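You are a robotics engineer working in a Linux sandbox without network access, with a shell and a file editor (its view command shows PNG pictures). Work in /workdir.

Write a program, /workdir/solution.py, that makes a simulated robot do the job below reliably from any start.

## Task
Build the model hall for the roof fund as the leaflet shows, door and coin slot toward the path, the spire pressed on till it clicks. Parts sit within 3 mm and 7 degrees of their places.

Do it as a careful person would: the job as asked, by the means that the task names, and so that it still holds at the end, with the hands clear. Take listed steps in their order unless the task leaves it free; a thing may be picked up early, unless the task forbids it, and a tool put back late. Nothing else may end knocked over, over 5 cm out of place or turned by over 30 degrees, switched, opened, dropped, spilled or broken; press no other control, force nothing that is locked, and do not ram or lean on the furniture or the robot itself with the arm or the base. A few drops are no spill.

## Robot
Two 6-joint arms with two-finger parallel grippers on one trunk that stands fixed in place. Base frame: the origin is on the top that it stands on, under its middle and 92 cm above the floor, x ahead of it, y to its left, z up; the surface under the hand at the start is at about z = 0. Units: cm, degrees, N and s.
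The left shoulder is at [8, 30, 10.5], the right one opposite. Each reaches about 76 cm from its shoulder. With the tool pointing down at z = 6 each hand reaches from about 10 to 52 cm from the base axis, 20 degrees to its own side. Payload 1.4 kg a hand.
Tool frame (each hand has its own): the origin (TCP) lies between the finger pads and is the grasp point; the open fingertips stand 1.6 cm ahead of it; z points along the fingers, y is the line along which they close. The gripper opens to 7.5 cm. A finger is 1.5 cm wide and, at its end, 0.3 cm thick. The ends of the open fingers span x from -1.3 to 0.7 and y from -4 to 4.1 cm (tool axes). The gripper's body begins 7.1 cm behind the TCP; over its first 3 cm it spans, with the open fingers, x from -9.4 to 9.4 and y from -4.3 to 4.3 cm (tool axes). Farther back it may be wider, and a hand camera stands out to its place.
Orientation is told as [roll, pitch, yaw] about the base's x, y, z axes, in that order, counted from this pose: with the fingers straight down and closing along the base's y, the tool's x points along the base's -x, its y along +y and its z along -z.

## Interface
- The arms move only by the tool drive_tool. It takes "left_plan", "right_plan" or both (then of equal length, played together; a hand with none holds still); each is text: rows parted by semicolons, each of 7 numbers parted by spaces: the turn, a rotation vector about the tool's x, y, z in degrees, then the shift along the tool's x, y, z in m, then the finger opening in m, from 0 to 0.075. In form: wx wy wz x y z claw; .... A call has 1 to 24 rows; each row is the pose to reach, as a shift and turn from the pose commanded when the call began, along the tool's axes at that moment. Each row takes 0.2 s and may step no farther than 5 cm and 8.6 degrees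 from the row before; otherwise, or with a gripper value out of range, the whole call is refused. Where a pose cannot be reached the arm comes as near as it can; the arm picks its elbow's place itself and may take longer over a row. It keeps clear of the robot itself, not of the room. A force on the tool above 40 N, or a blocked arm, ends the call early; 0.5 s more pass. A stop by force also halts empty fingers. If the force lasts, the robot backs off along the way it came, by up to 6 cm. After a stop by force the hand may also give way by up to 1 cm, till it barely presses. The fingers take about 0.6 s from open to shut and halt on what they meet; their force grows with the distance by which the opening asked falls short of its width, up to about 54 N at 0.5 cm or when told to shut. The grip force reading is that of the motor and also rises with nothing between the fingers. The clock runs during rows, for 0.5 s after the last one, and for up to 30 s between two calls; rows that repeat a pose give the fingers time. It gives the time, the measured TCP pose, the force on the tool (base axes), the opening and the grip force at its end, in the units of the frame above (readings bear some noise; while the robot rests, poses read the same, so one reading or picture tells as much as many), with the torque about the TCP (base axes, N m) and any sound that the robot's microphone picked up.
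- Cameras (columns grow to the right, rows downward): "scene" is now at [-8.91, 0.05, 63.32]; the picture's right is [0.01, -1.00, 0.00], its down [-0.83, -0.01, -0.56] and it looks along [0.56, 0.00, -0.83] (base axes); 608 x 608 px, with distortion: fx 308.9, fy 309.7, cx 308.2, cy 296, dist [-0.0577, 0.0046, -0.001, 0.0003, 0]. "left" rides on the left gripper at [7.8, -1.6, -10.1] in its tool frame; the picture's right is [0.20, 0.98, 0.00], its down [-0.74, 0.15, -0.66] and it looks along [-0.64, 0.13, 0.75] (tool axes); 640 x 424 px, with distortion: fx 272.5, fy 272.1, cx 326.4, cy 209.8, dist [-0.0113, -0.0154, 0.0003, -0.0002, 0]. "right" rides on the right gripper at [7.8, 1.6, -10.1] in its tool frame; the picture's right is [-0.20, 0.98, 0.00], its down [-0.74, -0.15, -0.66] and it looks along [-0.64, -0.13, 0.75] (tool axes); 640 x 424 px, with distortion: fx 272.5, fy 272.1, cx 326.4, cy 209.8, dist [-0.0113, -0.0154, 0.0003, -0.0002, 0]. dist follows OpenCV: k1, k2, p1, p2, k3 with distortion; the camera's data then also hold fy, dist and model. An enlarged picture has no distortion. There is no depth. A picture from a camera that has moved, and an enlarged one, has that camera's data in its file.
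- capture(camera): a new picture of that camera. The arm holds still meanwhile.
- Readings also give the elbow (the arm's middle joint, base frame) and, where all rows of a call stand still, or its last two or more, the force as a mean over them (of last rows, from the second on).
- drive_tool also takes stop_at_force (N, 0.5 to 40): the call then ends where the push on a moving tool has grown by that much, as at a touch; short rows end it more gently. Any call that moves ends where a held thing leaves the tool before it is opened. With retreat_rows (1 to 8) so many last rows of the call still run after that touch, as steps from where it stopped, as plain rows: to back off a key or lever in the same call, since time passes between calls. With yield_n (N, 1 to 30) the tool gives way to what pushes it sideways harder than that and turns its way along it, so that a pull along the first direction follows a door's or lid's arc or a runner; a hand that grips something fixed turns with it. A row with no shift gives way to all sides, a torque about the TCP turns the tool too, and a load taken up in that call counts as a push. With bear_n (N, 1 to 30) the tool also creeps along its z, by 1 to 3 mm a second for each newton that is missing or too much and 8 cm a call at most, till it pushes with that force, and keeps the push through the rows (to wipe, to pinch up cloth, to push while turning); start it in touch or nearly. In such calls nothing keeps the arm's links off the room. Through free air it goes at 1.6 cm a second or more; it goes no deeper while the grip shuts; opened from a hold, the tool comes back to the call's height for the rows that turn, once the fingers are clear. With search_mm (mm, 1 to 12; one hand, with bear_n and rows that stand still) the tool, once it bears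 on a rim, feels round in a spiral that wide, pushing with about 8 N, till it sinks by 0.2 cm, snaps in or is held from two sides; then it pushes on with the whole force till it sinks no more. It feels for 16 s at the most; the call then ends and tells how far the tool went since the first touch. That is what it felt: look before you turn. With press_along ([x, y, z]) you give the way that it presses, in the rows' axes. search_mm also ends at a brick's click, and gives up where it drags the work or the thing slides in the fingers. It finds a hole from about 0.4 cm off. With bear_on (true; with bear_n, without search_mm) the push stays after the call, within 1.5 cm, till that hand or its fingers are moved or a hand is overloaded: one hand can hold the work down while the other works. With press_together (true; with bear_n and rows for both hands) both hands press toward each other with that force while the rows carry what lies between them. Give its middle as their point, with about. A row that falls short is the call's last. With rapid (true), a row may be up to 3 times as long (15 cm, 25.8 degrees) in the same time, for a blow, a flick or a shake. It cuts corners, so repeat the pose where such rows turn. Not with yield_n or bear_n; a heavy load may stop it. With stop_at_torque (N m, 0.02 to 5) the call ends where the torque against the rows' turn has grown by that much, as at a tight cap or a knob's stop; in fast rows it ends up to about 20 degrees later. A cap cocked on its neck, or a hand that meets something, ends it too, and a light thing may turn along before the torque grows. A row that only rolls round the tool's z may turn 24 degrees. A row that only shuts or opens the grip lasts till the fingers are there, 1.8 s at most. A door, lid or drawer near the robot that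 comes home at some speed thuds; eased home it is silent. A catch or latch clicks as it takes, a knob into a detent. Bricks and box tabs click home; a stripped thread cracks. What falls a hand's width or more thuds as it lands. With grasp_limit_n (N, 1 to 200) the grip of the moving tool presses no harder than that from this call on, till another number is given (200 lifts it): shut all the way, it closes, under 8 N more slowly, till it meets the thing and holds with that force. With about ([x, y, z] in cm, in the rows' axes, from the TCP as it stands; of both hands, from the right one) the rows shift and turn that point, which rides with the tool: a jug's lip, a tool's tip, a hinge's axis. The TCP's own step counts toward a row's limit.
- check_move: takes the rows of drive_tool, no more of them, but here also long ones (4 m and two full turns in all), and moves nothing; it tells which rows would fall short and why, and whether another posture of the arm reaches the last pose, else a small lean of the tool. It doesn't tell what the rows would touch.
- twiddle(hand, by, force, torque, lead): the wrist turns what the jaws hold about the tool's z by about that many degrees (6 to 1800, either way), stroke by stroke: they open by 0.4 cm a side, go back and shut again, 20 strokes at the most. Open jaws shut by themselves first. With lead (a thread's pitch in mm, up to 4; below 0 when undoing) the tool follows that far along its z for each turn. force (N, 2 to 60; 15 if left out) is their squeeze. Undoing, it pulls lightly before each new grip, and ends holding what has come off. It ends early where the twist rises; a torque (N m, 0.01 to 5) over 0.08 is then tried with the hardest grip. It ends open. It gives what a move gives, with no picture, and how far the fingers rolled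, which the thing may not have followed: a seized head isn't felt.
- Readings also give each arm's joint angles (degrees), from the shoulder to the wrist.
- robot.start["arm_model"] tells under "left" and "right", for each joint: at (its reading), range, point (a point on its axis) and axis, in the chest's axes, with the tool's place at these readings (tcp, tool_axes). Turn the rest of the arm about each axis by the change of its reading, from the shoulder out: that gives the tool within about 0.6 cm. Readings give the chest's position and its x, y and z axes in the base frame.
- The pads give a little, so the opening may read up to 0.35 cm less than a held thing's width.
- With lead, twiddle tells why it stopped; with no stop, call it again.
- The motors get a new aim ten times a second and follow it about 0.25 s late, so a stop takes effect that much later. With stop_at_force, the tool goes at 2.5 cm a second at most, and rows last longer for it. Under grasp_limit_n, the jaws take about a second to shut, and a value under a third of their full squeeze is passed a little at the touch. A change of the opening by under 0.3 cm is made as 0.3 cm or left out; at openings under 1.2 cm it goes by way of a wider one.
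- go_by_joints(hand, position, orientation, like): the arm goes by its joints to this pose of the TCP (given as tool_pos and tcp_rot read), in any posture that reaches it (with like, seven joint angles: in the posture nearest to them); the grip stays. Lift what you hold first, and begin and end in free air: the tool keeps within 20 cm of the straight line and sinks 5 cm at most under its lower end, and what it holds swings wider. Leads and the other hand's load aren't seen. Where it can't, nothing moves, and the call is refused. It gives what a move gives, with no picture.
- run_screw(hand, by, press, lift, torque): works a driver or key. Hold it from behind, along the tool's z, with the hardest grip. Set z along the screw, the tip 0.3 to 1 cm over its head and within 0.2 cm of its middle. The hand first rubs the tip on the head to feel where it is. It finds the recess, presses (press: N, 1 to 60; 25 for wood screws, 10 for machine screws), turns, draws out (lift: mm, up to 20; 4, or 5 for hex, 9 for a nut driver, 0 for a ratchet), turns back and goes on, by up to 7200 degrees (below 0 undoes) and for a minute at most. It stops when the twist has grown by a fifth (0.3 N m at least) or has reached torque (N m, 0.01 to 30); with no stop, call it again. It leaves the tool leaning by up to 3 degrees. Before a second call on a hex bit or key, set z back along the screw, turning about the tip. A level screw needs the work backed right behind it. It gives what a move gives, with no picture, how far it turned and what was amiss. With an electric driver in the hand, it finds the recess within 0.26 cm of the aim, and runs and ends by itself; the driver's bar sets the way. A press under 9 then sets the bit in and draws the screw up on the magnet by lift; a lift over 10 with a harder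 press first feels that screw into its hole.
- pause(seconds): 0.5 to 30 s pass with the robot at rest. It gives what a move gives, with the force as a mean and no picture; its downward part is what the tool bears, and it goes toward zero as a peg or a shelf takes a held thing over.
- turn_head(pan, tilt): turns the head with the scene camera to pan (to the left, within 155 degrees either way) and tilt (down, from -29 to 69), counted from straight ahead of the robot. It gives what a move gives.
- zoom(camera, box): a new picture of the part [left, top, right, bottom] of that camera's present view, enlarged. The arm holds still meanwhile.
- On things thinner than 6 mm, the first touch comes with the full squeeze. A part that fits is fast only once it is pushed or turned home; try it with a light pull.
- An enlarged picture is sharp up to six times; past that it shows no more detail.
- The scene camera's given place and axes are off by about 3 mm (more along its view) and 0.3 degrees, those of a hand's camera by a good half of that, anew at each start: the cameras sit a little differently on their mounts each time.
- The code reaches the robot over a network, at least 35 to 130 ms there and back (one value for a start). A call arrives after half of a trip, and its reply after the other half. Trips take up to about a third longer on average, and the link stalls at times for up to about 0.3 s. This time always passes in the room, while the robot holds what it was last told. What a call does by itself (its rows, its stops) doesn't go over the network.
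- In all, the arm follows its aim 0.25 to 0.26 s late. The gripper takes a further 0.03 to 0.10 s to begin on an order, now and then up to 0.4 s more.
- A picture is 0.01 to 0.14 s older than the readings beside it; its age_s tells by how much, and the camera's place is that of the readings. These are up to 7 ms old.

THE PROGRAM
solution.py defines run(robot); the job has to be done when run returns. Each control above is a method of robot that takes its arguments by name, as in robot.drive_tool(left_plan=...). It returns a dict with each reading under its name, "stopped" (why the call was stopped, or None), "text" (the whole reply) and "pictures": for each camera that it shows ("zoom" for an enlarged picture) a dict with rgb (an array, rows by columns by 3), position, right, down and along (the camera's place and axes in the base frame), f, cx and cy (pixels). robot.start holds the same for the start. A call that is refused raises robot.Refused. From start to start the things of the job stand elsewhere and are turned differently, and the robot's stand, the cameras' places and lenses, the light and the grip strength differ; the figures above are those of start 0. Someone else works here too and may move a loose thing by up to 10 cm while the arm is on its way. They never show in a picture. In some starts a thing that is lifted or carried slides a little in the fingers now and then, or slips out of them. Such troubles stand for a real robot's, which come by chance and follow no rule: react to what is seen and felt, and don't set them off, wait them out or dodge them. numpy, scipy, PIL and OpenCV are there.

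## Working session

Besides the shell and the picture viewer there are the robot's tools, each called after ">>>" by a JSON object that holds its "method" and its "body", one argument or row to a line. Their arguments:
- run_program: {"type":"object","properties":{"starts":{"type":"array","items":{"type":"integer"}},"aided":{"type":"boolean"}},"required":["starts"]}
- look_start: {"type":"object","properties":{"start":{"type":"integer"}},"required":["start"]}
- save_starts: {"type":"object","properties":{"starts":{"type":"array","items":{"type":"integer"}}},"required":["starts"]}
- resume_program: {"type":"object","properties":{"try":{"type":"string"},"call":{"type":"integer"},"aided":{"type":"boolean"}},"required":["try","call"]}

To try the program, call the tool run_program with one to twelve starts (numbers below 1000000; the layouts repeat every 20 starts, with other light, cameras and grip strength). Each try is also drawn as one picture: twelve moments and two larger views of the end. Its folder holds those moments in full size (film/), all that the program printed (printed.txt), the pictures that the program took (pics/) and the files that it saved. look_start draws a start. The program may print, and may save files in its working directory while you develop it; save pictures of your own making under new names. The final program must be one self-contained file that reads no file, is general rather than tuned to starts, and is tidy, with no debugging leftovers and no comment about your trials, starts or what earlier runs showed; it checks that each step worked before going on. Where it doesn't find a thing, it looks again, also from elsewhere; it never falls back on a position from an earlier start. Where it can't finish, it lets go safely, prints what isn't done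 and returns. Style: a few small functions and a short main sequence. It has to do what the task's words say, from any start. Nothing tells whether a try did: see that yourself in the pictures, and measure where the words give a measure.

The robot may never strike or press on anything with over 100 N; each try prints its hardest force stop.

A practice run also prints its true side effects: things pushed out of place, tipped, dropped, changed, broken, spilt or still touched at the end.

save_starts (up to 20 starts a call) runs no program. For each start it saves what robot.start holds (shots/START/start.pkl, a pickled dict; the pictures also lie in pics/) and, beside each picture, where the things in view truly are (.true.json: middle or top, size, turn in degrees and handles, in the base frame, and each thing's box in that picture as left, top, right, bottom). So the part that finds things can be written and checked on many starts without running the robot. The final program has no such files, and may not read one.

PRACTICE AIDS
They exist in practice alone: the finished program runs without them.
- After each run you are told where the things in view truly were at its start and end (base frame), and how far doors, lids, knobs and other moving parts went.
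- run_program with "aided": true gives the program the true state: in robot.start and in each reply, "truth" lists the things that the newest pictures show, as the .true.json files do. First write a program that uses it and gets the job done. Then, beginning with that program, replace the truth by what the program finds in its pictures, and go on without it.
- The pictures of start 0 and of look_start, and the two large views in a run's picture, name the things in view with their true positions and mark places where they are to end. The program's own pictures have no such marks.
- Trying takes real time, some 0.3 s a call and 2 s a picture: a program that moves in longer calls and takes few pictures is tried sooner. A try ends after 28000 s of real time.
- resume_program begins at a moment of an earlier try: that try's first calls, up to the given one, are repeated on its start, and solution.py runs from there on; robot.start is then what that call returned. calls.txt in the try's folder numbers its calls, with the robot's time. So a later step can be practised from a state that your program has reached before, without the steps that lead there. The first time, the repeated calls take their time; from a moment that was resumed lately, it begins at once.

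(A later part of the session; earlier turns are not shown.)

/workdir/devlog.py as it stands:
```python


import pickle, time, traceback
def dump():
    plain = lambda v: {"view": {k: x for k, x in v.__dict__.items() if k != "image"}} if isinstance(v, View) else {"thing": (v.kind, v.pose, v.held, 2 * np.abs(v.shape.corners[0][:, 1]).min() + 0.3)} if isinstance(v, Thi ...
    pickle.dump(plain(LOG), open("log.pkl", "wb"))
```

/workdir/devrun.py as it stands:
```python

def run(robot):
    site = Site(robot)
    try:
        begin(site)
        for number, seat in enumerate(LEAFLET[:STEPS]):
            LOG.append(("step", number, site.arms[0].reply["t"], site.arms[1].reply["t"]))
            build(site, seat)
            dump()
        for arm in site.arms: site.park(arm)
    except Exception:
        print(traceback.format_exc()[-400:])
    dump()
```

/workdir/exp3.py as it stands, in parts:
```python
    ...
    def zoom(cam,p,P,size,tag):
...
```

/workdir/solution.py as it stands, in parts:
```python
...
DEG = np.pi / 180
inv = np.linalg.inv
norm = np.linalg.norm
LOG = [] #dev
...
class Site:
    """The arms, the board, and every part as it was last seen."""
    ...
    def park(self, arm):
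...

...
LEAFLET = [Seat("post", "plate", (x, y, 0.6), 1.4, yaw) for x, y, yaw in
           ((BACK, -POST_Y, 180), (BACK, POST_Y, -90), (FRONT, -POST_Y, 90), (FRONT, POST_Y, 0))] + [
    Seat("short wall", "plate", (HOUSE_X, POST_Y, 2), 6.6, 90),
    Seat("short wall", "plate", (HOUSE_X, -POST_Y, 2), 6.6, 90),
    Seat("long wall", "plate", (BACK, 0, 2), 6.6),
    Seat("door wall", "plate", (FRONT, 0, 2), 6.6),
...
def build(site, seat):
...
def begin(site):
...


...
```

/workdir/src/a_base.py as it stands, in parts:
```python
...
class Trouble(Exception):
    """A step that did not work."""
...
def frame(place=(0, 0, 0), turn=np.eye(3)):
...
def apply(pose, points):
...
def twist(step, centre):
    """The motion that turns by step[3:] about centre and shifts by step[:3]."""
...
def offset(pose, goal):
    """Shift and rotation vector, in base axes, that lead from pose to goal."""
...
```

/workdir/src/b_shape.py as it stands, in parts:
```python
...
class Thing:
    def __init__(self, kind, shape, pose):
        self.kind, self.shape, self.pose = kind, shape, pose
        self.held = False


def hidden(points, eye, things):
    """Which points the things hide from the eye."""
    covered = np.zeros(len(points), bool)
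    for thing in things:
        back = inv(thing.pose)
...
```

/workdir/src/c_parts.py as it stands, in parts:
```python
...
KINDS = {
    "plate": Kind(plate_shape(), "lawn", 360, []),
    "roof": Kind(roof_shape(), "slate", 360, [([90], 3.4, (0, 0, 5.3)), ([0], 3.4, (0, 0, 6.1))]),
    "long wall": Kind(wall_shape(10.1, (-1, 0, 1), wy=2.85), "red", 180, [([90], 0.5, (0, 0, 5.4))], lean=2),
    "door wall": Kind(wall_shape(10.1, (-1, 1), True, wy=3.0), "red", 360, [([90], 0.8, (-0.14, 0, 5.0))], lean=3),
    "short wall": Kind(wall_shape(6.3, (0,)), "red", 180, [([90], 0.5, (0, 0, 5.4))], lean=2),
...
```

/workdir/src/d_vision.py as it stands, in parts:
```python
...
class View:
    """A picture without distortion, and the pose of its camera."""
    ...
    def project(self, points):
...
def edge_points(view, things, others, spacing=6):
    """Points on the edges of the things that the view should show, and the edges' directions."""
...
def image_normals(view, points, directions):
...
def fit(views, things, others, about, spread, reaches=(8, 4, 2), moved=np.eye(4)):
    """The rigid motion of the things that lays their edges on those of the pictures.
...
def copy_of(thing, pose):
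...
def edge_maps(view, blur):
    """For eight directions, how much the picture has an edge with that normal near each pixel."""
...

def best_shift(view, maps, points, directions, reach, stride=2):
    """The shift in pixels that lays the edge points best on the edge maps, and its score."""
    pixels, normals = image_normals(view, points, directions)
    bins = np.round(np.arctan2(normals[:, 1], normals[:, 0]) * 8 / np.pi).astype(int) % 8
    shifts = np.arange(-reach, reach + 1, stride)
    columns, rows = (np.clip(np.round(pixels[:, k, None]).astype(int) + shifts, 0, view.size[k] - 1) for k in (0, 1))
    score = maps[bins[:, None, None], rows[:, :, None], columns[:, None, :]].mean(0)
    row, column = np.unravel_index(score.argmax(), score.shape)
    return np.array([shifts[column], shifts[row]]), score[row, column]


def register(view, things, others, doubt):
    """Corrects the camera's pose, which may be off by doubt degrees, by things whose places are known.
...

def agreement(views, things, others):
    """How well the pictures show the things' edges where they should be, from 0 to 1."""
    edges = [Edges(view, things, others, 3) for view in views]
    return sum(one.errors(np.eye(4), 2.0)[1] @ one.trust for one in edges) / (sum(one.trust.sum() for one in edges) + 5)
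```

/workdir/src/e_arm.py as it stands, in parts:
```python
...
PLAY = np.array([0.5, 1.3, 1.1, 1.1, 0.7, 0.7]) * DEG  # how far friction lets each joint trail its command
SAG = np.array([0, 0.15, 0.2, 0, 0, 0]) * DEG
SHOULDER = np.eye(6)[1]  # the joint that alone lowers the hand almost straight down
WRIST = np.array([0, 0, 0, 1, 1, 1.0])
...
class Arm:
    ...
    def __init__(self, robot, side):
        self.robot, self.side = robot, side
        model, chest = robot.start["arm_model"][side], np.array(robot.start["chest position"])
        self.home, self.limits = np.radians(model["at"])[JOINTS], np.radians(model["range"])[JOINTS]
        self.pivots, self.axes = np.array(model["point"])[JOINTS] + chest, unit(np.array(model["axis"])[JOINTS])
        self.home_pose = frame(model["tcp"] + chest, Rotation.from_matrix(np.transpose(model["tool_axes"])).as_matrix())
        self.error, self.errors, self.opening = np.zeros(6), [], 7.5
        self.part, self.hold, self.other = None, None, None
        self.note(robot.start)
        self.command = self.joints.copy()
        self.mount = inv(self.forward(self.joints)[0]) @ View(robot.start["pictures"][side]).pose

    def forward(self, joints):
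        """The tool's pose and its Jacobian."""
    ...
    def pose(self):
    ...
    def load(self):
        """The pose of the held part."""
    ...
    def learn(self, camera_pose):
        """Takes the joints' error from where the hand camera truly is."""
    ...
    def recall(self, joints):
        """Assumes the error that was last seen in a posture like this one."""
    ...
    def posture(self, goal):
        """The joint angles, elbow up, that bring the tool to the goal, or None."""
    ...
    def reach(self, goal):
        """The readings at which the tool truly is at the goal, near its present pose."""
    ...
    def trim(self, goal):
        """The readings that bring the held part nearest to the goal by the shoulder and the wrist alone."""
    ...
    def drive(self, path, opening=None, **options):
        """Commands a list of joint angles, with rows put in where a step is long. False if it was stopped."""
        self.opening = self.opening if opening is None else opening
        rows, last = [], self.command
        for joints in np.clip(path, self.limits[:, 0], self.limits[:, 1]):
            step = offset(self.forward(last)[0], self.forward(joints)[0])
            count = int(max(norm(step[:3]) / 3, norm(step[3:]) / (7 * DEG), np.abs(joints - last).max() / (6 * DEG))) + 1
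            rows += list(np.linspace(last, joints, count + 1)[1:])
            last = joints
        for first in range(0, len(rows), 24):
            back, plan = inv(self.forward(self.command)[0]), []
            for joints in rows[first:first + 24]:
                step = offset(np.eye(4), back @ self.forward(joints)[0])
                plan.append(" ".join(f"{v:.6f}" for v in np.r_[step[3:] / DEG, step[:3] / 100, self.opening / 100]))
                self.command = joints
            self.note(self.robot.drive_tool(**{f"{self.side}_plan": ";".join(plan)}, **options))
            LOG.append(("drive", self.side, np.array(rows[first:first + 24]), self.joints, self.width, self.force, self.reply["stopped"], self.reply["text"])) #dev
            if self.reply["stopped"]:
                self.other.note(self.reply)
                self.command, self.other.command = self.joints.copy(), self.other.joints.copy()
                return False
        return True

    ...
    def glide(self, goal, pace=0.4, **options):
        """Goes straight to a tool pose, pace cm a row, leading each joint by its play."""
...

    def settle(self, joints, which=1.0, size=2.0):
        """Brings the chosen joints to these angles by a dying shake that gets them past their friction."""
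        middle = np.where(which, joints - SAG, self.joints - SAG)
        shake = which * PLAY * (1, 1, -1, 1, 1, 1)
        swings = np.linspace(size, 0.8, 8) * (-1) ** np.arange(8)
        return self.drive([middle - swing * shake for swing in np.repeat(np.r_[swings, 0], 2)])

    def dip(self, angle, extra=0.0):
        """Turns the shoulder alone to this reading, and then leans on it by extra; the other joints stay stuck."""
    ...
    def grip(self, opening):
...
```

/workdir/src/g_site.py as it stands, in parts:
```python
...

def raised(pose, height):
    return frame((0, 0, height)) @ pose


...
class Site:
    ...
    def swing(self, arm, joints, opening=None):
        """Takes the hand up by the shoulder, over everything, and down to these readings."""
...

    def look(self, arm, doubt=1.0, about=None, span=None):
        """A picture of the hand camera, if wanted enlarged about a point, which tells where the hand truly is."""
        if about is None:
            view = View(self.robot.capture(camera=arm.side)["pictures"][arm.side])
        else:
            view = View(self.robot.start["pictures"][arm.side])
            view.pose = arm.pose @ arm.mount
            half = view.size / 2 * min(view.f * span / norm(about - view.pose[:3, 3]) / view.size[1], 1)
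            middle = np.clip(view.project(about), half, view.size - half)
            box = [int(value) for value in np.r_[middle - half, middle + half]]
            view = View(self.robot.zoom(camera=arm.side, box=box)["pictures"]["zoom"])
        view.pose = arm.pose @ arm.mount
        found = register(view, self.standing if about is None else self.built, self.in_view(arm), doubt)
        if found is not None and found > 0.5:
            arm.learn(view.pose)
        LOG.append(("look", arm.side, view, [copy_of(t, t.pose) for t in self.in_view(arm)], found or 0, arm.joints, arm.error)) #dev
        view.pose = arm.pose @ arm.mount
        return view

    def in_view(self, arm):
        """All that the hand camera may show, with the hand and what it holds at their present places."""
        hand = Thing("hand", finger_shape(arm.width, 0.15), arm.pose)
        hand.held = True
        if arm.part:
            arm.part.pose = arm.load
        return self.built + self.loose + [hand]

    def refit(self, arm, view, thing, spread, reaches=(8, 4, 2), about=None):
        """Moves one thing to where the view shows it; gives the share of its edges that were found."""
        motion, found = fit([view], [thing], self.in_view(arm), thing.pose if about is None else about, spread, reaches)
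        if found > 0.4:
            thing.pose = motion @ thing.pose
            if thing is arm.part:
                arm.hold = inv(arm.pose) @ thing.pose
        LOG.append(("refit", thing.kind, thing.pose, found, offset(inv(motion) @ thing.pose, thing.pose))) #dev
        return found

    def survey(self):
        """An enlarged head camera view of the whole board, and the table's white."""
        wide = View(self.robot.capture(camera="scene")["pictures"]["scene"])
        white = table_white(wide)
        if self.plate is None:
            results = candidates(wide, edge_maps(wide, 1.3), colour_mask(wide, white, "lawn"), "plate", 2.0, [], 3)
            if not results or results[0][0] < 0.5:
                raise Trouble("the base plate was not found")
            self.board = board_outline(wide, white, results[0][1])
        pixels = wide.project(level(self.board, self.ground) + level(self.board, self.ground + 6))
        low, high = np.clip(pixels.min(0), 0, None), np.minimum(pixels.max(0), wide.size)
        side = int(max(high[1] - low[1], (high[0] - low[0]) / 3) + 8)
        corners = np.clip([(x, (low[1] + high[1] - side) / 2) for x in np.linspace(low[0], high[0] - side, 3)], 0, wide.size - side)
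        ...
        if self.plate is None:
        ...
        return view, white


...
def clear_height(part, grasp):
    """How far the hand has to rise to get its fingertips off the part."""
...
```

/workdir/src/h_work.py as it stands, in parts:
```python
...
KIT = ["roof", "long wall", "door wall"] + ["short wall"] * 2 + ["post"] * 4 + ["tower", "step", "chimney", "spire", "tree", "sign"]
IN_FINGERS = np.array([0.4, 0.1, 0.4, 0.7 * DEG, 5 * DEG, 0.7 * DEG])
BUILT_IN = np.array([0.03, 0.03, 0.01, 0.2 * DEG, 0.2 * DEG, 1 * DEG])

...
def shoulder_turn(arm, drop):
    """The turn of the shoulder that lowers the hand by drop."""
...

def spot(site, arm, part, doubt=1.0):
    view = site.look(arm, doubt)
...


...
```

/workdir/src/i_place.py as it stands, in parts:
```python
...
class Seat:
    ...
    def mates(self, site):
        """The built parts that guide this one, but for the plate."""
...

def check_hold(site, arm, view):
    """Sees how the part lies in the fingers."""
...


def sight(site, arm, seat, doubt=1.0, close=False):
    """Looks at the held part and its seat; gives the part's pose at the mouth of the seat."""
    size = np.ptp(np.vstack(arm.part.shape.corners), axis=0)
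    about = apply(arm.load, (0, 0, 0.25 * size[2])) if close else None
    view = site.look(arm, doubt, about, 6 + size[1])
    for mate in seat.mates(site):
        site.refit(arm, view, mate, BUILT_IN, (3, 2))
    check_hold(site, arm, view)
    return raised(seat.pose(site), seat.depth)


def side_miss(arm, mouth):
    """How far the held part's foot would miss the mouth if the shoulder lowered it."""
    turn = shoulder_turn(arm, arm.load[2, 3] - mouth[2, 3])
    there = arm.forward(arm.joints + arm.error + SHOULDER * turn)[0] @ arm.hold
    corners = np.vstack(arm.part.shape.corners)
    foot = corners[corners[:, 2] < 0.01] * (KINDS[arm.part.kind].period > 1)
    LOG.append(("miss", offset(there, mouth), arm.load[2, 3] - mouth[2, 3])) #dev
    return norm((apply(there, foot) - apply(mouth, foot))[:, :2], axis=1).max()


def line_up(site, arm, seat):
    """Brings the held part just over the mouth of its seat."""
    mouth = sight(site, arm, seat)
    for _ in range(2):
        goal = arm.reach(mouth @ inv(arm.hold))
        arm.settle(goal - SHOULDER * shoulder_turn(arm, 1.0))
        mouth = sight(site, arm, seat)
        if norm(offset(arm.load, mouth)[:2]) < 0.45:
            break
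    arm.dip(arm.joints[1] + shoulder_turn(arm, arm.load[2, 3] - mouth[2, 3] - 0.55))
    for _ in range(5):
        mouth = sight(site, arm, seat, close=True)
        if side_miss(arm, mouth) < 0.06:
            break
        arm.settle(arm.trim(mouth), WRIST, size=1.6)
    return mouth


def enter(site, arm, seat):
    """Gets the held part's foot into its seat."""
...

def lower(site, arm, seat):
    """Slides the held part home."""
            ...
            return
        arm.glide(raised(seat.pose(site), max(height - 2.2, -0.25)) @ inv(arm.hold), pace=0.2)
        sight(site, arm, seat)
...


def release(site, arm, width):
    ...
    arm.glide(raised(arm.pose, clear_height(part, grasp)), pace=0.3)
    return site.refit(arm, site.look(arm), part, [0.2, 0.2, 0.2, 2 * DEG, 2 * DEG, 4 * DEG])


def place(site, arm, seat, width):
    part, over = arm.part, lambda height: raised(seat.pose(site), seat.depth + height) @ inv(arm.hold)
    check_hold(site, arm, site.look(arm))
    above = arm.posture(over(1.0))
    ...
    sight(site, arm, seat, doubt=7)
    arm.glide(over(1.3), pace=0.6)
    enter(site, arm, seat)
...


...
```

```bash
cd /workdir && python3 - <<'E'
s=open('src/e_arm.py').read()
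s=s.replace('''            step = offset(self.forward(last)[0], self.forward(joints)[0])
            count = int(max(norm(step[:3]) / 3, norm(step[3:]) / (7 * DEG), np.abs(joints - last).max() / (6 * DEG))) + 1
''','''            steps = np.array([self.forward(one)[1] @ (joints - last) for one in np.linspace(last, joints, 5)])
            count = int(max(norm(steps[:, :3], axis=1).max() / 3.6, norm(steps[:, 3:], axis=1).max() / (7.6 * DEG),
                            np.abs(joints - last).max() / (7 * DEG))) + 1
''')
s=s.replace("self.part, self.hold, self.other = None, None, None","self.part, self.hold, self.first_hold, self.other = None, None, None, None\n        self.sag = SAG.copy()")
a=s.index('    def settle'); b=s.index('    def dip')
s=s[:a]+'''    def settle(self, joints, which=1.0):
        """Brings the chosen joints to these angles by a dying shake that gets them past their friction."""
        middle = np.where(which, joints - self.sag, self.joints - SAG)
        shake = which * PLAY * (1, 1, -1, 1, 1, 1)
        swings = np.array([1.7, -1.4, 1.25, -1.12, 1.02, -0.93, 0.85, -0.77])
        done = self.drive([middle - swing * shake for swing in np.repeat(np.r_[swings, 0], 2)])
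        self.sag += 0.4 * which * np.clip(self.joints - joints, -0.3 * DEG, 0.3 * DEG)
        return done

'''+s[b:]
open('src/e_arm.py','w').write(s)

s=open('src/d_vision.py').read()
s=s.replace('''def agreement(''','''def slide_guesses(view, part, others, tool):
    """The likeliest ways in which a part may have slid and turned between the fingers, as motions."""
    points, directions = edge_points(view, [part], others, spacing=4)
    maps, guesses = edge_maps(view, 1.2), []
    shifts = np.array(list(itertools.product(np.arange(-1.5, 1.6, 0.12), [0], np.arange(-0.8, 2.5, 0.12)))) @ tool[:3, :3].T
    for angle in np.arange(-30, 31, 2.5) * DEG if len(points) else []:
        turn = twist(np.r_[0, 0, 0, tool[:3, 1] * angle], apply(tool, (0, 0, 1)))
        normals = image_normals(view, apply(turn, points), directions @ turn[:3, :3].T)[1]
        pixels = np.clip(np.round(view.project(apply(turn, points) + shifts[:, None])).astype(int), 0, view.size - 1)
        scores = maps[direction_bins(normals), pixels[..., 1], pixels[..., 0]].mean(1)
        guesses.append((scores.max(), frame(shifts[scores.argmax()]) @ turn))
    return [motion for _, motion in sorted(guesses, key=lambda guess: -guess[0])[:4]]


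def agreement(''')
s=s.replace('''    bins = np.round(np.arctan2(normals[:, 1], normals[:, 0]) * 8 / np.pi).astype(int) % 8
''','')
s=s.replace("maps[bins[:, None, None]","maps[direction_bins(normals)[:, None, None]")
s=s.replace('''def best_shift(''','''def direction_bins(normals):
    return np.round(np.arctan2(normals[:, 1], normals[:, 0]) * 8 / np.pi).astype(int) % 8


def best_shift(''')
open('src/d_vision.py','w').write(s)

s=open('src/g_site.py').read()
a=s.index('    def look('); b=s.index('    def in_view')
s=s[:a]+'''    def look(self, arm, doubt=1.0, about=None):
        """Pictures of the hand camera, which also tell where the hand truly is: a wide one, and one enlarged about some points."""
        views = [View(self.robot.capture(camera=arm.side)["pictures"][arm.side])]
        wide = views[0]
        wide.pose = arm.pose @ arm.mount
        found = register(wide, self.standing, self.in_view(arm), doubt) or 0
        if found > 0.5:
            arm.learn(wide.pose)
        wide.pose = arm.pose @ arm.mount
        if about is not None:
            pixels = np.clip(wide.project(about), 0, wide.size)
            half = wide.size / 2 * np.clip(((np.ptp(pixels, axis=0) + 24) / wide.size).max(), 0.25, 0.8)
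            middle = np.clip((pixels.min(0) + pixels.max(0)) / 2, half, wide.size - half)
            box = [int(value) for value in np.r_[middle - half, middle + half]]
            views.append(View(self.robot.zoom(camera=arm.side, box=box)["pictures"]["zoom"]))
            views[1].pose = wide.pose
            marks = self.built if arm.part else self.standing
            motion, found = fit(views, marks, self.in_view(arm), wide.pose, [0.1] * 3 + [0.4 * DEG] * 3, (4, 2))
            if found > 0.5:
                arm.learn(inv(motion) @ wide.pose)
        for view in views:
            view.pose = arm.pose @ arm.mount
            LOG.append(("look", arm.side, view, [copy_of(t, t.pose) for t in self.in_view(arm)], found, arm.joints, arm.error)) #dev
        return views

'''+s[b:]
a=s.index('    def refit('); b=s.index('    def survey')
s=s[:a]+'''    def refit(self, arm, views, thing, spread, reaches=(8, 4, 2)):
        """Moves a standing thing to where the views show it; gives the share of its edges that were found."""
        motion, found = fit(views, [thing], self.in_view(arm), thing.pose, spread, reaches)
        LOG.append(("refit", thing.kind, motion @ thing.pose, found, offset(thing.pose, motion @ thing.pose))) #dev
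        if found > 0.45:
            thing.pose = motion @ thing.pose
        return found

    def check_hold(self, arm, views):
        """Sees how the part lies in the fingers, which keep it square but may let it slide."""
        others, tool = [thing for thing in self.in_view(arm) if thing is not arm.part], arm.pose
        first = copy_of(arm.part, tool @ arm.first_hold)
        refine = lambda guess: fit(views, [first], others, tool, IN_FINGERS, (4, 3, 2), guess)
        motion, found = refine(arm.load @ inv(first.pose))
        if found < 0.8:
            results = [refine(guess) for guess in slide_guesses(views[0], first, others, tool)]
            motion, found = max(results + [(motion, found + 0.03)], key=lambda result: result[1])
        LOG.append(("refit", "held " + first.kind, motion @ first.pose, found, offset(np.eye(4), inv(tool) @ motion @ tool))) #dev
        if found < 0.45:
            raise Trouble(f"the {first.kind} is not seen in the fingers")
        arm.hold = inv(tool) @ motion @ first.pose

'''+s[b:]
s=s.replace('''def raised(pose''','''IN_FINGERS = np.array([0.3, 0.1, 0.3, 0.8 * DEG, 4 * DEG, 0.4 * DEG])


def raised(pose''')
open('src/g_site.py','w').write(s)

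s=open('src/h_work.py').read()
s=s.replace("IN_FINGERS = np.array([0.4, 0.1, 0.4, 0.7 * DEG, 5 * DEG, 0.7 * DEG])\n","")
a=s.index('def spot')
s=s[:a]+'''def spot(site, arm, part, doubt=1.0, close=False):
    views = site.look(arm, doubt, part.outline if close else None)
    if site.refit(arm, views, part, KINDS[part.kind].standing * (1, 1, 1, 1, 1, 0.2), (5, 3, 2)) < 0.55:
        raise Trouble(f"the {part.kind} is not where it was")


def pick(site, arm, part, grasp, width):
    rise = clear_height(part, grasp)
    above = arm.posture(raised(part.pose @ grasp, rise))
    arm.recall(above)
    site.swing(arm, above - arm.error - SHOULDER * 4 * DEG, min(width + 1.6, 7.5))
    spot(site, arm, part, doubt=7)
    arm.glide(raised(part.pose @ grasp, rise), pace=0.8)
    spot(site, arm, part, close=True)
    arm.glide(raised(part.pose @ grasp, 0.1), pace=0.5)
    for _ in range(3):
        spot(site, arm, part)
        miss = offset(np.eye(4), inv(arm.pose) @ part.pose @ grasp)
        LOG.append(("grasp miss", miss)) #dev
        if norm(miss[:3] / (0.25, 0.15, 0.25)) < 1:
            break
        goal = arm.reach(part.pose @ grasp)
        arm.settle(goal - SHOULDER * shoulder_turn(arm, 0.6))
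        arm.dip(goal[1])
    arm.grip(0)
    if not width - 0.45 < arm.width < width + 0.45:
        raise Trouble(f"the fingers did not close on the {part.kind}")
    arm.hold = arm.first_hold = twist(miss * (1, 0, 1, 0, 1, 0), np.zeros(3)) @ inv(grasp)
    arm.part, part.held = part, True
    arm.glide(raised(arm.pose, part.shape.sunk + 1), pace=0.3)
'''
open('src/h_work.py','w').write(s)

s=open('src/b_shape.py').read()
s=s.replace('''        self.held = False

''','''        self.held = False

    @property
    def outline(self):
        return apply(self.pose, np.vstack(self.shape.corners))

''')
open('src/b_shape.py','w').write(s)

s=open('src/i_place.py').read()
a=s.index('def check_hold'); b=s.index('def lower')
s=s[:a]+'''def sight(site, arm, seat, doubt=1.0, close=False):
    """Looks at the held part and its seat; gives the part's pose at the mouth of the seat."""
    mouth, corners = raised(seat.pose(site), seat.depth), np.vstack(arm.part.shape.corners)
    views = site.look(arm, doubt, np.vstack([apply(arm.load, corners), apply(raised(mouth, -0.6), corners)]) if close else None)
    for mate in seat.mates(site) if close else []:
        site.refit(arm, views, mate, BUILT_IN, (3, 2))
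    site.check_hold(arm, views)
    return raised(seat.pose(site), seat.depth)


def side_miss(arm, mouth):
    """How far the held part's foot would miss the mouth if the shoulder lowered it."""
    turn = shoulder_turn(arm, arm.load[2, 3] - mouth[2, 3])
    there = arm.forward(arm.joints + arm.error + SHOULDER * turn)[0] @ arm.hold
    corners = np.vstack(arm.part.shape.corners)
    foot = corners[corners[:, 2] < 0.01] * (KINDS[arm.part.kind].period > 1)
    LOG.append(("miss", offset(there, mouth), arm.load[2, 3] - mouth[2, 3])) #dev
    return norm((apply(there, foot) - apply(mouth, foot))[:, :2], axis=1).max()


def line_up(site, arm, seat, bias):
    """Brings the held part over the mouth of its seat, so that the shoulder alone can put it in."""
    for _ in range(5):
        mouth = bias @ sight(site, arm, seat, close=True)
        height, miss = arm.load[2, 3] - mouth[2, 3], side_miss(arm, mouth)
        if miss < 0.07 and height < 1.5:
            break
        if miss > 0.4 or not 0.35 < height < 1.5:
            arm.settle(arm.reach(mouth @ inv(arm.hold)) - SHOULDER * shoulder_turn(arm, 1.0))
        for _ in range(3):
            if side_miss(arm, mouth) > 0.045:
                arm.settle(arm.trim(mouth), WRIST)
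    return mouth


def enter(site, arm, seat):
    """Gets the held part's foot into its seat. Where it stalls on the rim, that shows how deep in the picture it truly is."""
    bias, way = np.eye(4), min(seat.depth, 0.6)
    for _ in range(5):
        mouth = line_up(site, arm, seat, bias)
        arm.dip(arm.joints[1] + shoulder_turn(arm, arm.load[2, 3] - mouth[2, 3] + way), 0.3 * DEG)
        mouth = sight(site, arm, seat, close=True)
        sunk, ray = mouth[2, 3] - arm.load[2, 3], arm.load[:3, 3] - (arm.pose @ arm.mount)[:3, 3]
        LOG.append(("entered", offset(mouth, arm.load))) #dev
        if sunk > 0.7 * way - 0.12:
            return
        bias = frame(ray / ray[2] * np.clip(0.05 - sunk, -0.15, 0.15))
        arm.dip(arm.joints[1] - shoulder_turn(arm, 0.9))
    raise Trouble(f"the {seat.kind} did not go into its place")


'''+s[b:]
s=s.replace("return site.refit(arm, site.look(arm), part,","return site.refit(arm, site.look(arm, 1, part.outline), part,")
s=s.replace("check_hold(site, arm, site.look(arm))","site.check_hold(arm, site.look(arm))")
s=s.replace("arm.glide(over(1.3), pace=0.6)","arm.glide(over(1.0), pace=0.5)")
s=s.replace("-0.25)) @ inv(arm.hold), pace=0.2)","-0.2)) @ inv(arm.hold), pace=0.2)")
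open('src/i_place.py','w').write(s)
E
python3 - <<'E'
import pickle
print({k:pickle.load(open(f'/workdir/shots/{k}/start.pkl','rb'))["head pan, tilt"] for k in range(20)})
E
```

```text
{0: [0.4, 56.2], 1: [-11.1, 45.5], 2: [10.4, 52.1], 3: [-2.1, 51.8], 4: [14.8, 50.0], 5: [-4.0, 60.2], 6: [6.0, 59.0], 7: [2.7, 53.7], 8: [1.1, 45.8], 9: [12.8, 49.0], 10: [5.4, 53.2], 11: [22.0, 57.6], 12: [4.2, 60.2], 13: [7.5, 56.1], 14: [8.0, 57.3], 15: [2.2, 54.3], 16: [2.2, 57.4], 17: [0.6, 48.9], 18: [-1.1, 54.7], 19: [3.3, 45.5]}
```

```bash
cd /workdir && cat > devrun.py <<'E'

def run(robot):
    site = Site(robot)
    todo = PARTS.get(robot.start["head pan, tilt"][0], range(15))
    try:
        begin(site)
        if 11 in todo and 9 not in todo:
            roof = [p for p in site.loose if p.kind == "roof"][0]; site.loose.remove(roof); site.built.append(roof)
        for number in todo:
            LOG.append(("step", number, max(a.reply["t"] for a in site.arms)))
            build(site, LEAFLET[number])
        for arm in site.arms: site.park(arm)
    except Exception:
        print(traceback.format_exc()[-200:])
    dump()
E
cat > mk.sh <<'E'
#!/bin/bash
cd /workdir; (cat src/[a-z]_*.py devlog.py devrun.py; echo "PARTS = ${1:-dict()}") > solution.py; python3 -c "import ast;ast.parse(open('solution.py').read())"; python3 -m pyflakes solution.py 2>/dev/null | head
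E
./mk.sh "{0.4:(0,1,6), -11.1:(2,3,7), 12.8:(1,3,4), 22.0:(10,11,12), 10.4:(8,13,14), 6.0:(0,2,5)}"
```

```text
(no output)
```

>>> {"method": "run_program", "body": {
  "starts": [0,1,9,11,2,6]
}}

```text
start 0: the program ran to its end; ended at 268 s after 159 calls; force stops 0; side effects: none; picture: runs/012_start0/film.png
truly, at the start (base frame, cm): corner post middle [23.8, -9.8, 6.0], turned -90.0 degrees; corner post middle [23.8, -15.3, 6.0], turned -90.0 degrees; corner post middle [29.3, -9.8, 6.0], turned -90.0 degrees; corner post middle [29.3, -15.3, 6.0], turned -90.0 degrees; door wall middle [23.8, 25.2, 5.3], turned -90.0 degrees; long window wall middle [29.8, 25.2, 5.3], turned -90.0 degrees; short window wall middle [35.8, 21.2, 5.3], turned -90.0 degrees; short window wall middle [35.8, 30.7, 5.3], turned -90.0 degrees; model roof middle [44.3, -15.3, 5.2], turned -90.0 degrees; bell tower middle [45.8, 31.2, 4.4], turned -90.0 degrees; chimney middle [45.8, 19.2, 3.8], turned -90.0 degrees; door step middle [45.8, 11.2, 2.8], turned -90.0 degrees; lawn sign middle [23.8, -21.8, 4.7], turned -90.0 degrees; model tree middle [30.3, -21.8, 5.6], turned -90.0 degrees; spire middle [45.8, 25.2, 4.0], turned -90.0 degrees; dinner bun middle [49.0, -34.5, 2.2]
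truly, at the end (base frame, cm): corner post middle [35.4, 10.7, 6.6], turned -180.0 degrees; corner post middle [35.4, -0.3, 6.6], turned 90.0 degrees; corner post middle [29.3, -9.8, 6.0], turned -90.0 degrees; corner post middle [29.3, -15.3, 6.0], turned -90.0 degrees; door wall middle [23.8, 25.2, 5.3], turned -90.0 degrees; long window wall middle [35.4, 5.2, 7.3], turned -90.0 degrees; short window wall middle [35.8, 21.2, 5.3], turned -90.0 degrees; short window wall middle [35.8, 30.7, 5.3], turned -90.0 degrees; model roof middle [44.3, -15.3, 5.2], turned -90.0 degrees; bell tower middle [45.8, 31.2, 4.4], turned -90.0 degrees; chimney middle [45.8, 19.2, 3.8], turned -90.0 degrees; door step middle [45.8, 11.2, 2.8], turned -90.0 degrees; lawn sign middle [23.8, -21.8, 4.7], turned -90.0 degrees; model tree middle [30.3, -21.8, 5.6], turned -90.0 degrees; spire middle [45.8, 25.2, 4.0], turned -90.0 degrees; measuring cup middle [33.9, 48.0, 3.0], turned 110.0 degrees

start 1: the program ran to its end; ended at 250 s after 149 calls; force stops 0; side effects: none; picture: runs/012_start1/film.png
truly, at the start (base frame, cm): corner post middle [23.8, -19.8, 6.0], turned -90.0 degrees; corner post middle [23.8, -25.3, 6.0], turned -90.0 degrees; corner post middle [29.3, -19.8, 6.0], turned -90.0 degrees; corner post middle [29.3, -25.3, 6.0], turned -90.0 degrees; door wall middle [23.8, 15.2, 5.3], turned -90.0 degrees; long window wall middle [29.8, 15.2, 5.3], turned -90.0 degrees; short window wall middle [35.8, 11.2, 5.3], turned -90.0 degrees; short window wall middle [35.8, 20.7, 5.3], turned -90.0 degrees; model roof middle [44.3, -25.3, 5.2], turned -90.0 degrees; bell tower middle [45.8, 21.2, 4.4], turned -90.0 degrees; chimney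 middle [45.8, 9.2, 3.8], turned -90.0 degrees; door step middle [45.8, 1.2, 2.8], turned -90.0 degrees; lawn sign middle [23.8, -31.8, 4.7], turned -90.0 degrees; model tree middle [30.3, -31.8, 5.6], turned -90.0 degrees; spire middle [45.8, 15.2, 4.0], turned -90.0 degrees; measuring cup middle [33.9, 38.0, 3.0], turned 110.0 degrees
truly, at the end (base frame, cm): corner post middle [28.2, 0.7, 6.6], turned -90.0 degrees; corner post middle [28.2, -10.3, 6.6], turned 0.0 degrees; corner post middle [29.3, -19.8, 6.0], turned -90.0 degrees; corner post middle [29.3, -25.3, 6.0], turned -90.0 degrees; door wall middle [28.0, -4.8, 7.3], turned -90.0 degrees; long window wall middle [29.8, 15.2, 5.3], turned -90.0 degrees; short window wall middle [35.8, 11.2, 5.3], turned -90.0 degrees; short window wall middle [35.8, 20.7, 5.3], turned -90.0 degrees; model roof middle [44.3, -25.3, 5.2], turned -90.0 degrees; bell tower middle [45.8, 21.2, 4.4], turned -90.0 degrees; chimney middle [45.8, 9.2, 3.8], turned -90.0 degrees; door step middle [45.8, 1.2, 2.8], turned -90.0 degrees; lawn sign middle [23.8, -31.8, 4.7], turned -90.0 degrees; model tree middle [30.3, -31.8, 5.6], turned -90.0 degrees; spire middle [45.8, 15.2, 4.0], turned -90.0 degrees; measuring cup middle [33.9, 38.0, 3.0], turned 110.0 degrees
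the door wall is not where it was

start 9: the program ran to its end; ended at 202 s after 121 calls; force stops 0; side effects: none; picture: runs/012_start9/film.png
truly, at the start (base frame, cm): corner post middle [18.8, -4.8, 6.0], turned -90.0 degrees; corner post middle [18.8, -10.3, 6.0], turned -90.0 degrees; corner post middle [24.3, -4.8, 6.0], turned -90.0 degrees; corner post middle [24.3, -10.3, 6.0], turned -90.0 degrees; door wall middle [18.8, 30.2, 5.3], turned -90.0 degrees; long window wall middle [24.8, 30.2, 5.3], turned -90.0 degrees; short window wall middle [30.8, 26.2, 5.3], turned -90.0 degrees; short window wall middle [30.8, 35.7, 5.3], turned -90.0 degrees; model roof middle [39.3, -10.3, 5.2], turned -90.0 degrees; bell tower middle [40.8, 36.2, 4.4], turned -90.0 degrees; chimney middle [40.8, 24.2, 3.8], turned -90.0 degrees; door step middle [40.8, 16.2, 2.8], turned -90.0 degrees; lawn sign middle [18.8, -16.8, 4.7], turned -90.0 degrees; model tree middle [25.3, -16.8, 5.6], turned -90.0 degrees; spire middle [40.8, 30.2, 4.0], turned -90.0 degrees; dinner bun middle [44.0, -29.5, 2.2]
truly, at the end (base frame, cm): corner post middle [30.4, 15.7, 6.6], turned 180.0 degrees; corner post middle [18.8, -10.3, 6.0], turned -90.0 degrees; corner post middle [23.2, 15.7, 6.6], turned -90.0 degrees; corner post middle [24.3, -10.3, 6.0], turned -90.0 degrees; door wall middle [18.8, 30.2, 5.3], turned -90.0 degrees; long window wall middle [24.8, 30.2, 5.3], turned -90.0 degrees; short window wall middle [30.8, 26.2, 5.3], turned -90.0 degrees; short window wall middle [26.8, 15.7, 7.3], turned 180.0 degrees; model roof middle [39.3, -10.3, 5.2], turned -90.0 degrees; bell tower middle [40.8, 36.2, 4.4], turned -90.0 degrees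; chimney middle [40.8, 24.2, 3.8], turned -90.0 degrees; door step middle [40.8, 16.2, 2.8], turned -90.0 degrees; lawn sign middle [18.8, -16.8, 4.7], turned -90.0 degrees; model tree middle [25.3, -16.8, 5.6], turned -90.0 degrees; spire middle [40.8, 30.2, 4.0], turned -90.0 degrees; measuring cup middle [28.9, 53.0, 3.0], turned 110.0 degrees

start 11: the program ran to its end; ended at 43 s after 25 calls; force stops 0; side effects: fund chimney is still touched; picture: runs/012_start11/film.png
truly, at the start (base frame, cm): corner post middle [18.8, 0.2, 6.0], turned -90.0 degrees; corner post middle [18.8, -5.3, 6.0], turned -90.0 degrees; corner post middle [24.3, 0.2, 6.0], turned -90.0 degrees; corner post middle [24.3, -5.3, 6.0], turned -90.0 degrees; door wall middle [18.8, 35.2, 5.3], turned -90.0 degrees; long window wall middle [24.8, 35.2, 5.3], turned -90.0 degrees; short window wall middle [30.8, 31.2, 5.3], turned -90.0 degrees; short window wall middle [30.8, 40.7, 5.3], turned -90.0 degrees; model roof middle [39.3, -5.3, 5.2], turned -90.0 degrees; bell tower middle [40.8, 41.2, 4.4], turned -90.0 degrees; chimney middle [40.8, 29.2, 3.8], turned -90.0 degrees; door step middle [40.8, 21.2, 2.8], turned -90.0 degrees; lawn sign middle [18.8, -11.8, 4.7], turned -90.0 degrees; model tree middle [25.3, -11.8, 5.6], turned -90.0 degrees; spire middle [40.8, 35.2, 4.0], turned -90.0 degrees; dinner bun middle [44.1, -34.1, 2.4]
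truly, at the end (base frame, cm): corner post middle [18.8, 0.2, 6.0], turned -90.0 degrees; corner post middle [18.8, -5.3, 6.0], turned -90.0 degrees; corner post middle [24.3, 0.2, 6.0], turned -90.0 degrees; corner post middle [24.3, -5.3, 6.0], turned -90.0 degrees; door wall middle [18.8, 35.2, 5.3], turned -90.0 degrees; long window wall middle [24.8, 35.2, 5.3], turned -90.0 degrees; short window wall middle [30.8, 31.2, 5.3], turned -90.0 degrees; short window wall middle [30.8, 40.7, 5.3], turned -90.0 degrees; model roof middle [39.3, -5.3, 5.2], turned -90.0 degrees; bell tower middle [40.8, 41.2, 4.4], turned -90.0 degrees; chimney middle [38.4, -4.8, 34.4], turned -176.0 degrees; door step middle [40.8, 21.2, 2.8], turned -90.0 degrees; lawn sign middle [18.8, -11.8, 4.7], turned -90.0 degrees; model tree middle [25.3, -11.8, 5.6], turned -90.0 degrees; spire middle [40.8, 35.2, 4.0], turned -90.0 degrees; dinner bun middle [44.1, -34.1, 2.4]
the arm was stopped on its way: stopped in row 20 (left hand): the arm was blocked (forearm on something outside); the commanded pose is now the measured one
   recover(site)
    ~~~~~~~^^^^^^
  File "solution.py", line 1230, in recover
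    raise Trouble("stuck with a part") #dev
    ^^^^^^^^^^^^^^^^^^^^^^^^^^^^^^^^^^
<run_path>.Trouble: stuck with a part

start 2: the program ran to its end; ended at 148 s after 85 calls; force stops 0; side effects: fund steps is still touched; picture: runs/012_start2/film.png
truly, at the start (base frame, cm): corner post middle [23.8, -9.8, 6.0], turned -90.0 degrees; corner post middle [23.8, -15.3, 6.0], turned -90.0 degrees; corner post middle [29.3, -9.8, 6.0], turned -90.0 degrees; corner post middle [29.3, -15.3, 6.0], turned -90.0 degrees; door wall middle [23.8, 25.2, 5.3], turned -90.0 degrees; long window wall middle [29.8, 25.2, 5.3], turned -90.0 degrees; short window wall middle [35.8, 21.2, 5.3], turned -90.0 degrees; short window wall middle [35.8, 30.7, 5.3], turned -90.0 degrees; model roof middle [44.3, -15.3, 5.2], turned -90.0 degrees; bell tower middle [45.8, 31.2, 4.4], turned -90.0 degrees; chimney middle [45.8, 19.2, 3.8], turned -90.0 degrees; door step middle [45.8, 11.2, 2.8], turned -90.0 degrees; lawn sign middle [23.8, -21.8, 4.7], turned -90.0 degrees; model tree middle [30.3, -21.8, 5.6], turned -90.0 degrees; spire middle [45.8, 25.2, 4.0], turned -90.0 degrees; dinner bun middle [49.0, -34.5, 2.2]
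truly, at the end (base frame, cm): corner post middle [23.8, -9.8, 6.0], turned -90.0 degrees; corner post middle [23.8, -15.3, 6.0], turned -90.0 degrees; corner post middle [29.3, -9.8, 6.0], turned -90.0 degrees; corner post middle [29.3, -15.3, 6.0], turned -90.0 degrees; door wall middle [23.8, 25.2, 5.3], turned -90.0 degrees; long window wall middle [29.8, 25.2, 5.3], turned -90.0 degrees; short window wall middle [35.8, 21.2, 5.3], turned -90.0 degrees; short window wall middle [35.8, 30.7, 5.3], turned -90.0 degrees; model roof middle [44.3, -15.3, 5.2], turned -90.0 degrees; door step middle [25.7, 5.1, 5.6], turned -90.0 degrees; lawn sign middle [23.8, -21.8, 4.7], turned -90.0 degrees; model tree middle [30.3, -21.8, 5.6], turned -90.0 degrees; lawn base middle [29.3, 5.2, 3.0], turned -90.0 degrees; hall model board middle [36.8, 5.2, 1.7], turned -90.0 degrees; dinner bun middle [49.1, -44.1, 2.4]; dinner bun middle [49.0, -34.5, 2.2]
the step did not go into its place
   recover(site)
    ~~~~~~~^^^^^^
  File "solution.py", line 1230, in recover
    raise Trouble("stuck with a part") #dev
    ^^^^^^^^^^^^^^^^^^^^^^^^^^^^^^^^^^
<run_path>.Trouble: stuck with a part

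start 6: the program ran to its end; ended at 383 s after 224 calls; force stops 0; side effects: none; picture: runs/012_start6/film.png
truly, at the start (base frame, cm): corner post middle [23.8, -9.8, 6.0], turned -90.0 degrees; corner post middle [23.8, -15.3, 6.0], turned -90.0 degrees; corner post middle [29.3, -9.8, 6.0], turned -90.0 degrees; corner post middle [29.3, -15.3, 6.0], turned -90.0 degrees; door wall middle [23.8, 25.2, 5.3], turned -90.0 degrees; long window wall middle [29.8, 25.2, 5.3], turned -90.0 degrees; short window wall middle [35.8, 21.2, 5.3], turned -90.0 degrees; short window wall middle [35.8, 30.7, 5.3], turned -90.0 degrees; model roof middle [44.3, -15.3, 5.2], turned -90.0 degrees; bell tower middle [45.8, 31.2, 4.4], turned -90.0 degrees; chimney middle [45.8, 19.2, 3.8], turned -90.0 degrees; door step middle [45.8, 11.2, 2.8], turned -90.0 degrees; lawn sign middle [23.8, -21.8, 4.7], turned -90.0 degrees; model tree middle [30.3, -21.8, 5.6], turned -90.0 degrees; spire middle [45.8, 25.2, 4.0], turned -90.0 degrees; dinner bun middle [49.0, -34.5, 2.2]
truly, at the end (base frame, cm): corner post middle [28.2, -0.3, 6.6], turned 0.0 degrees; corner post middle [35.4, -0.3, 6.6], turned 90.0 degrees; corner post middle [29.3, -9.8, 6.0], turned -90.0 degrees; corner post middle [29.3, -15.3, 6.0], turned -90.0 degrees; door wall middle [23.8, 25.2, 5.3], turned -90.0 degrees; long window wall middle [29.8, 25.2, 5.3], turned -90.0 degrees; short window wall middle [31.8, -0.3, 7.3], turned 0.0 degrees; short window wall middle [35.8, 30.7, 5.3], turned -90.0 degrees; model roof middle [44.3, -15.3, 5.2], turned -90.0 degrees; bell tower middle [45.8, 31.2, 4.4], turned -90.0 degrees; chimney middle [45.8, 19.2, 3.8], turned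 -90.0 degrees; door step middle [45.8, 11.2, 2.8], turned -90.0 degrees; lawn sign middle [23.8, -21.8, 4.7], turned -90.0 degrees; model tree middle [30.3, -21.8, 5.6], turned -90.0 degrees; spire middle [45.8, 25.2, 4.0], turned -90.0 degrees; measuring cup middle [33.9, 48.0, 3.0], turned 110.0 degrees
```

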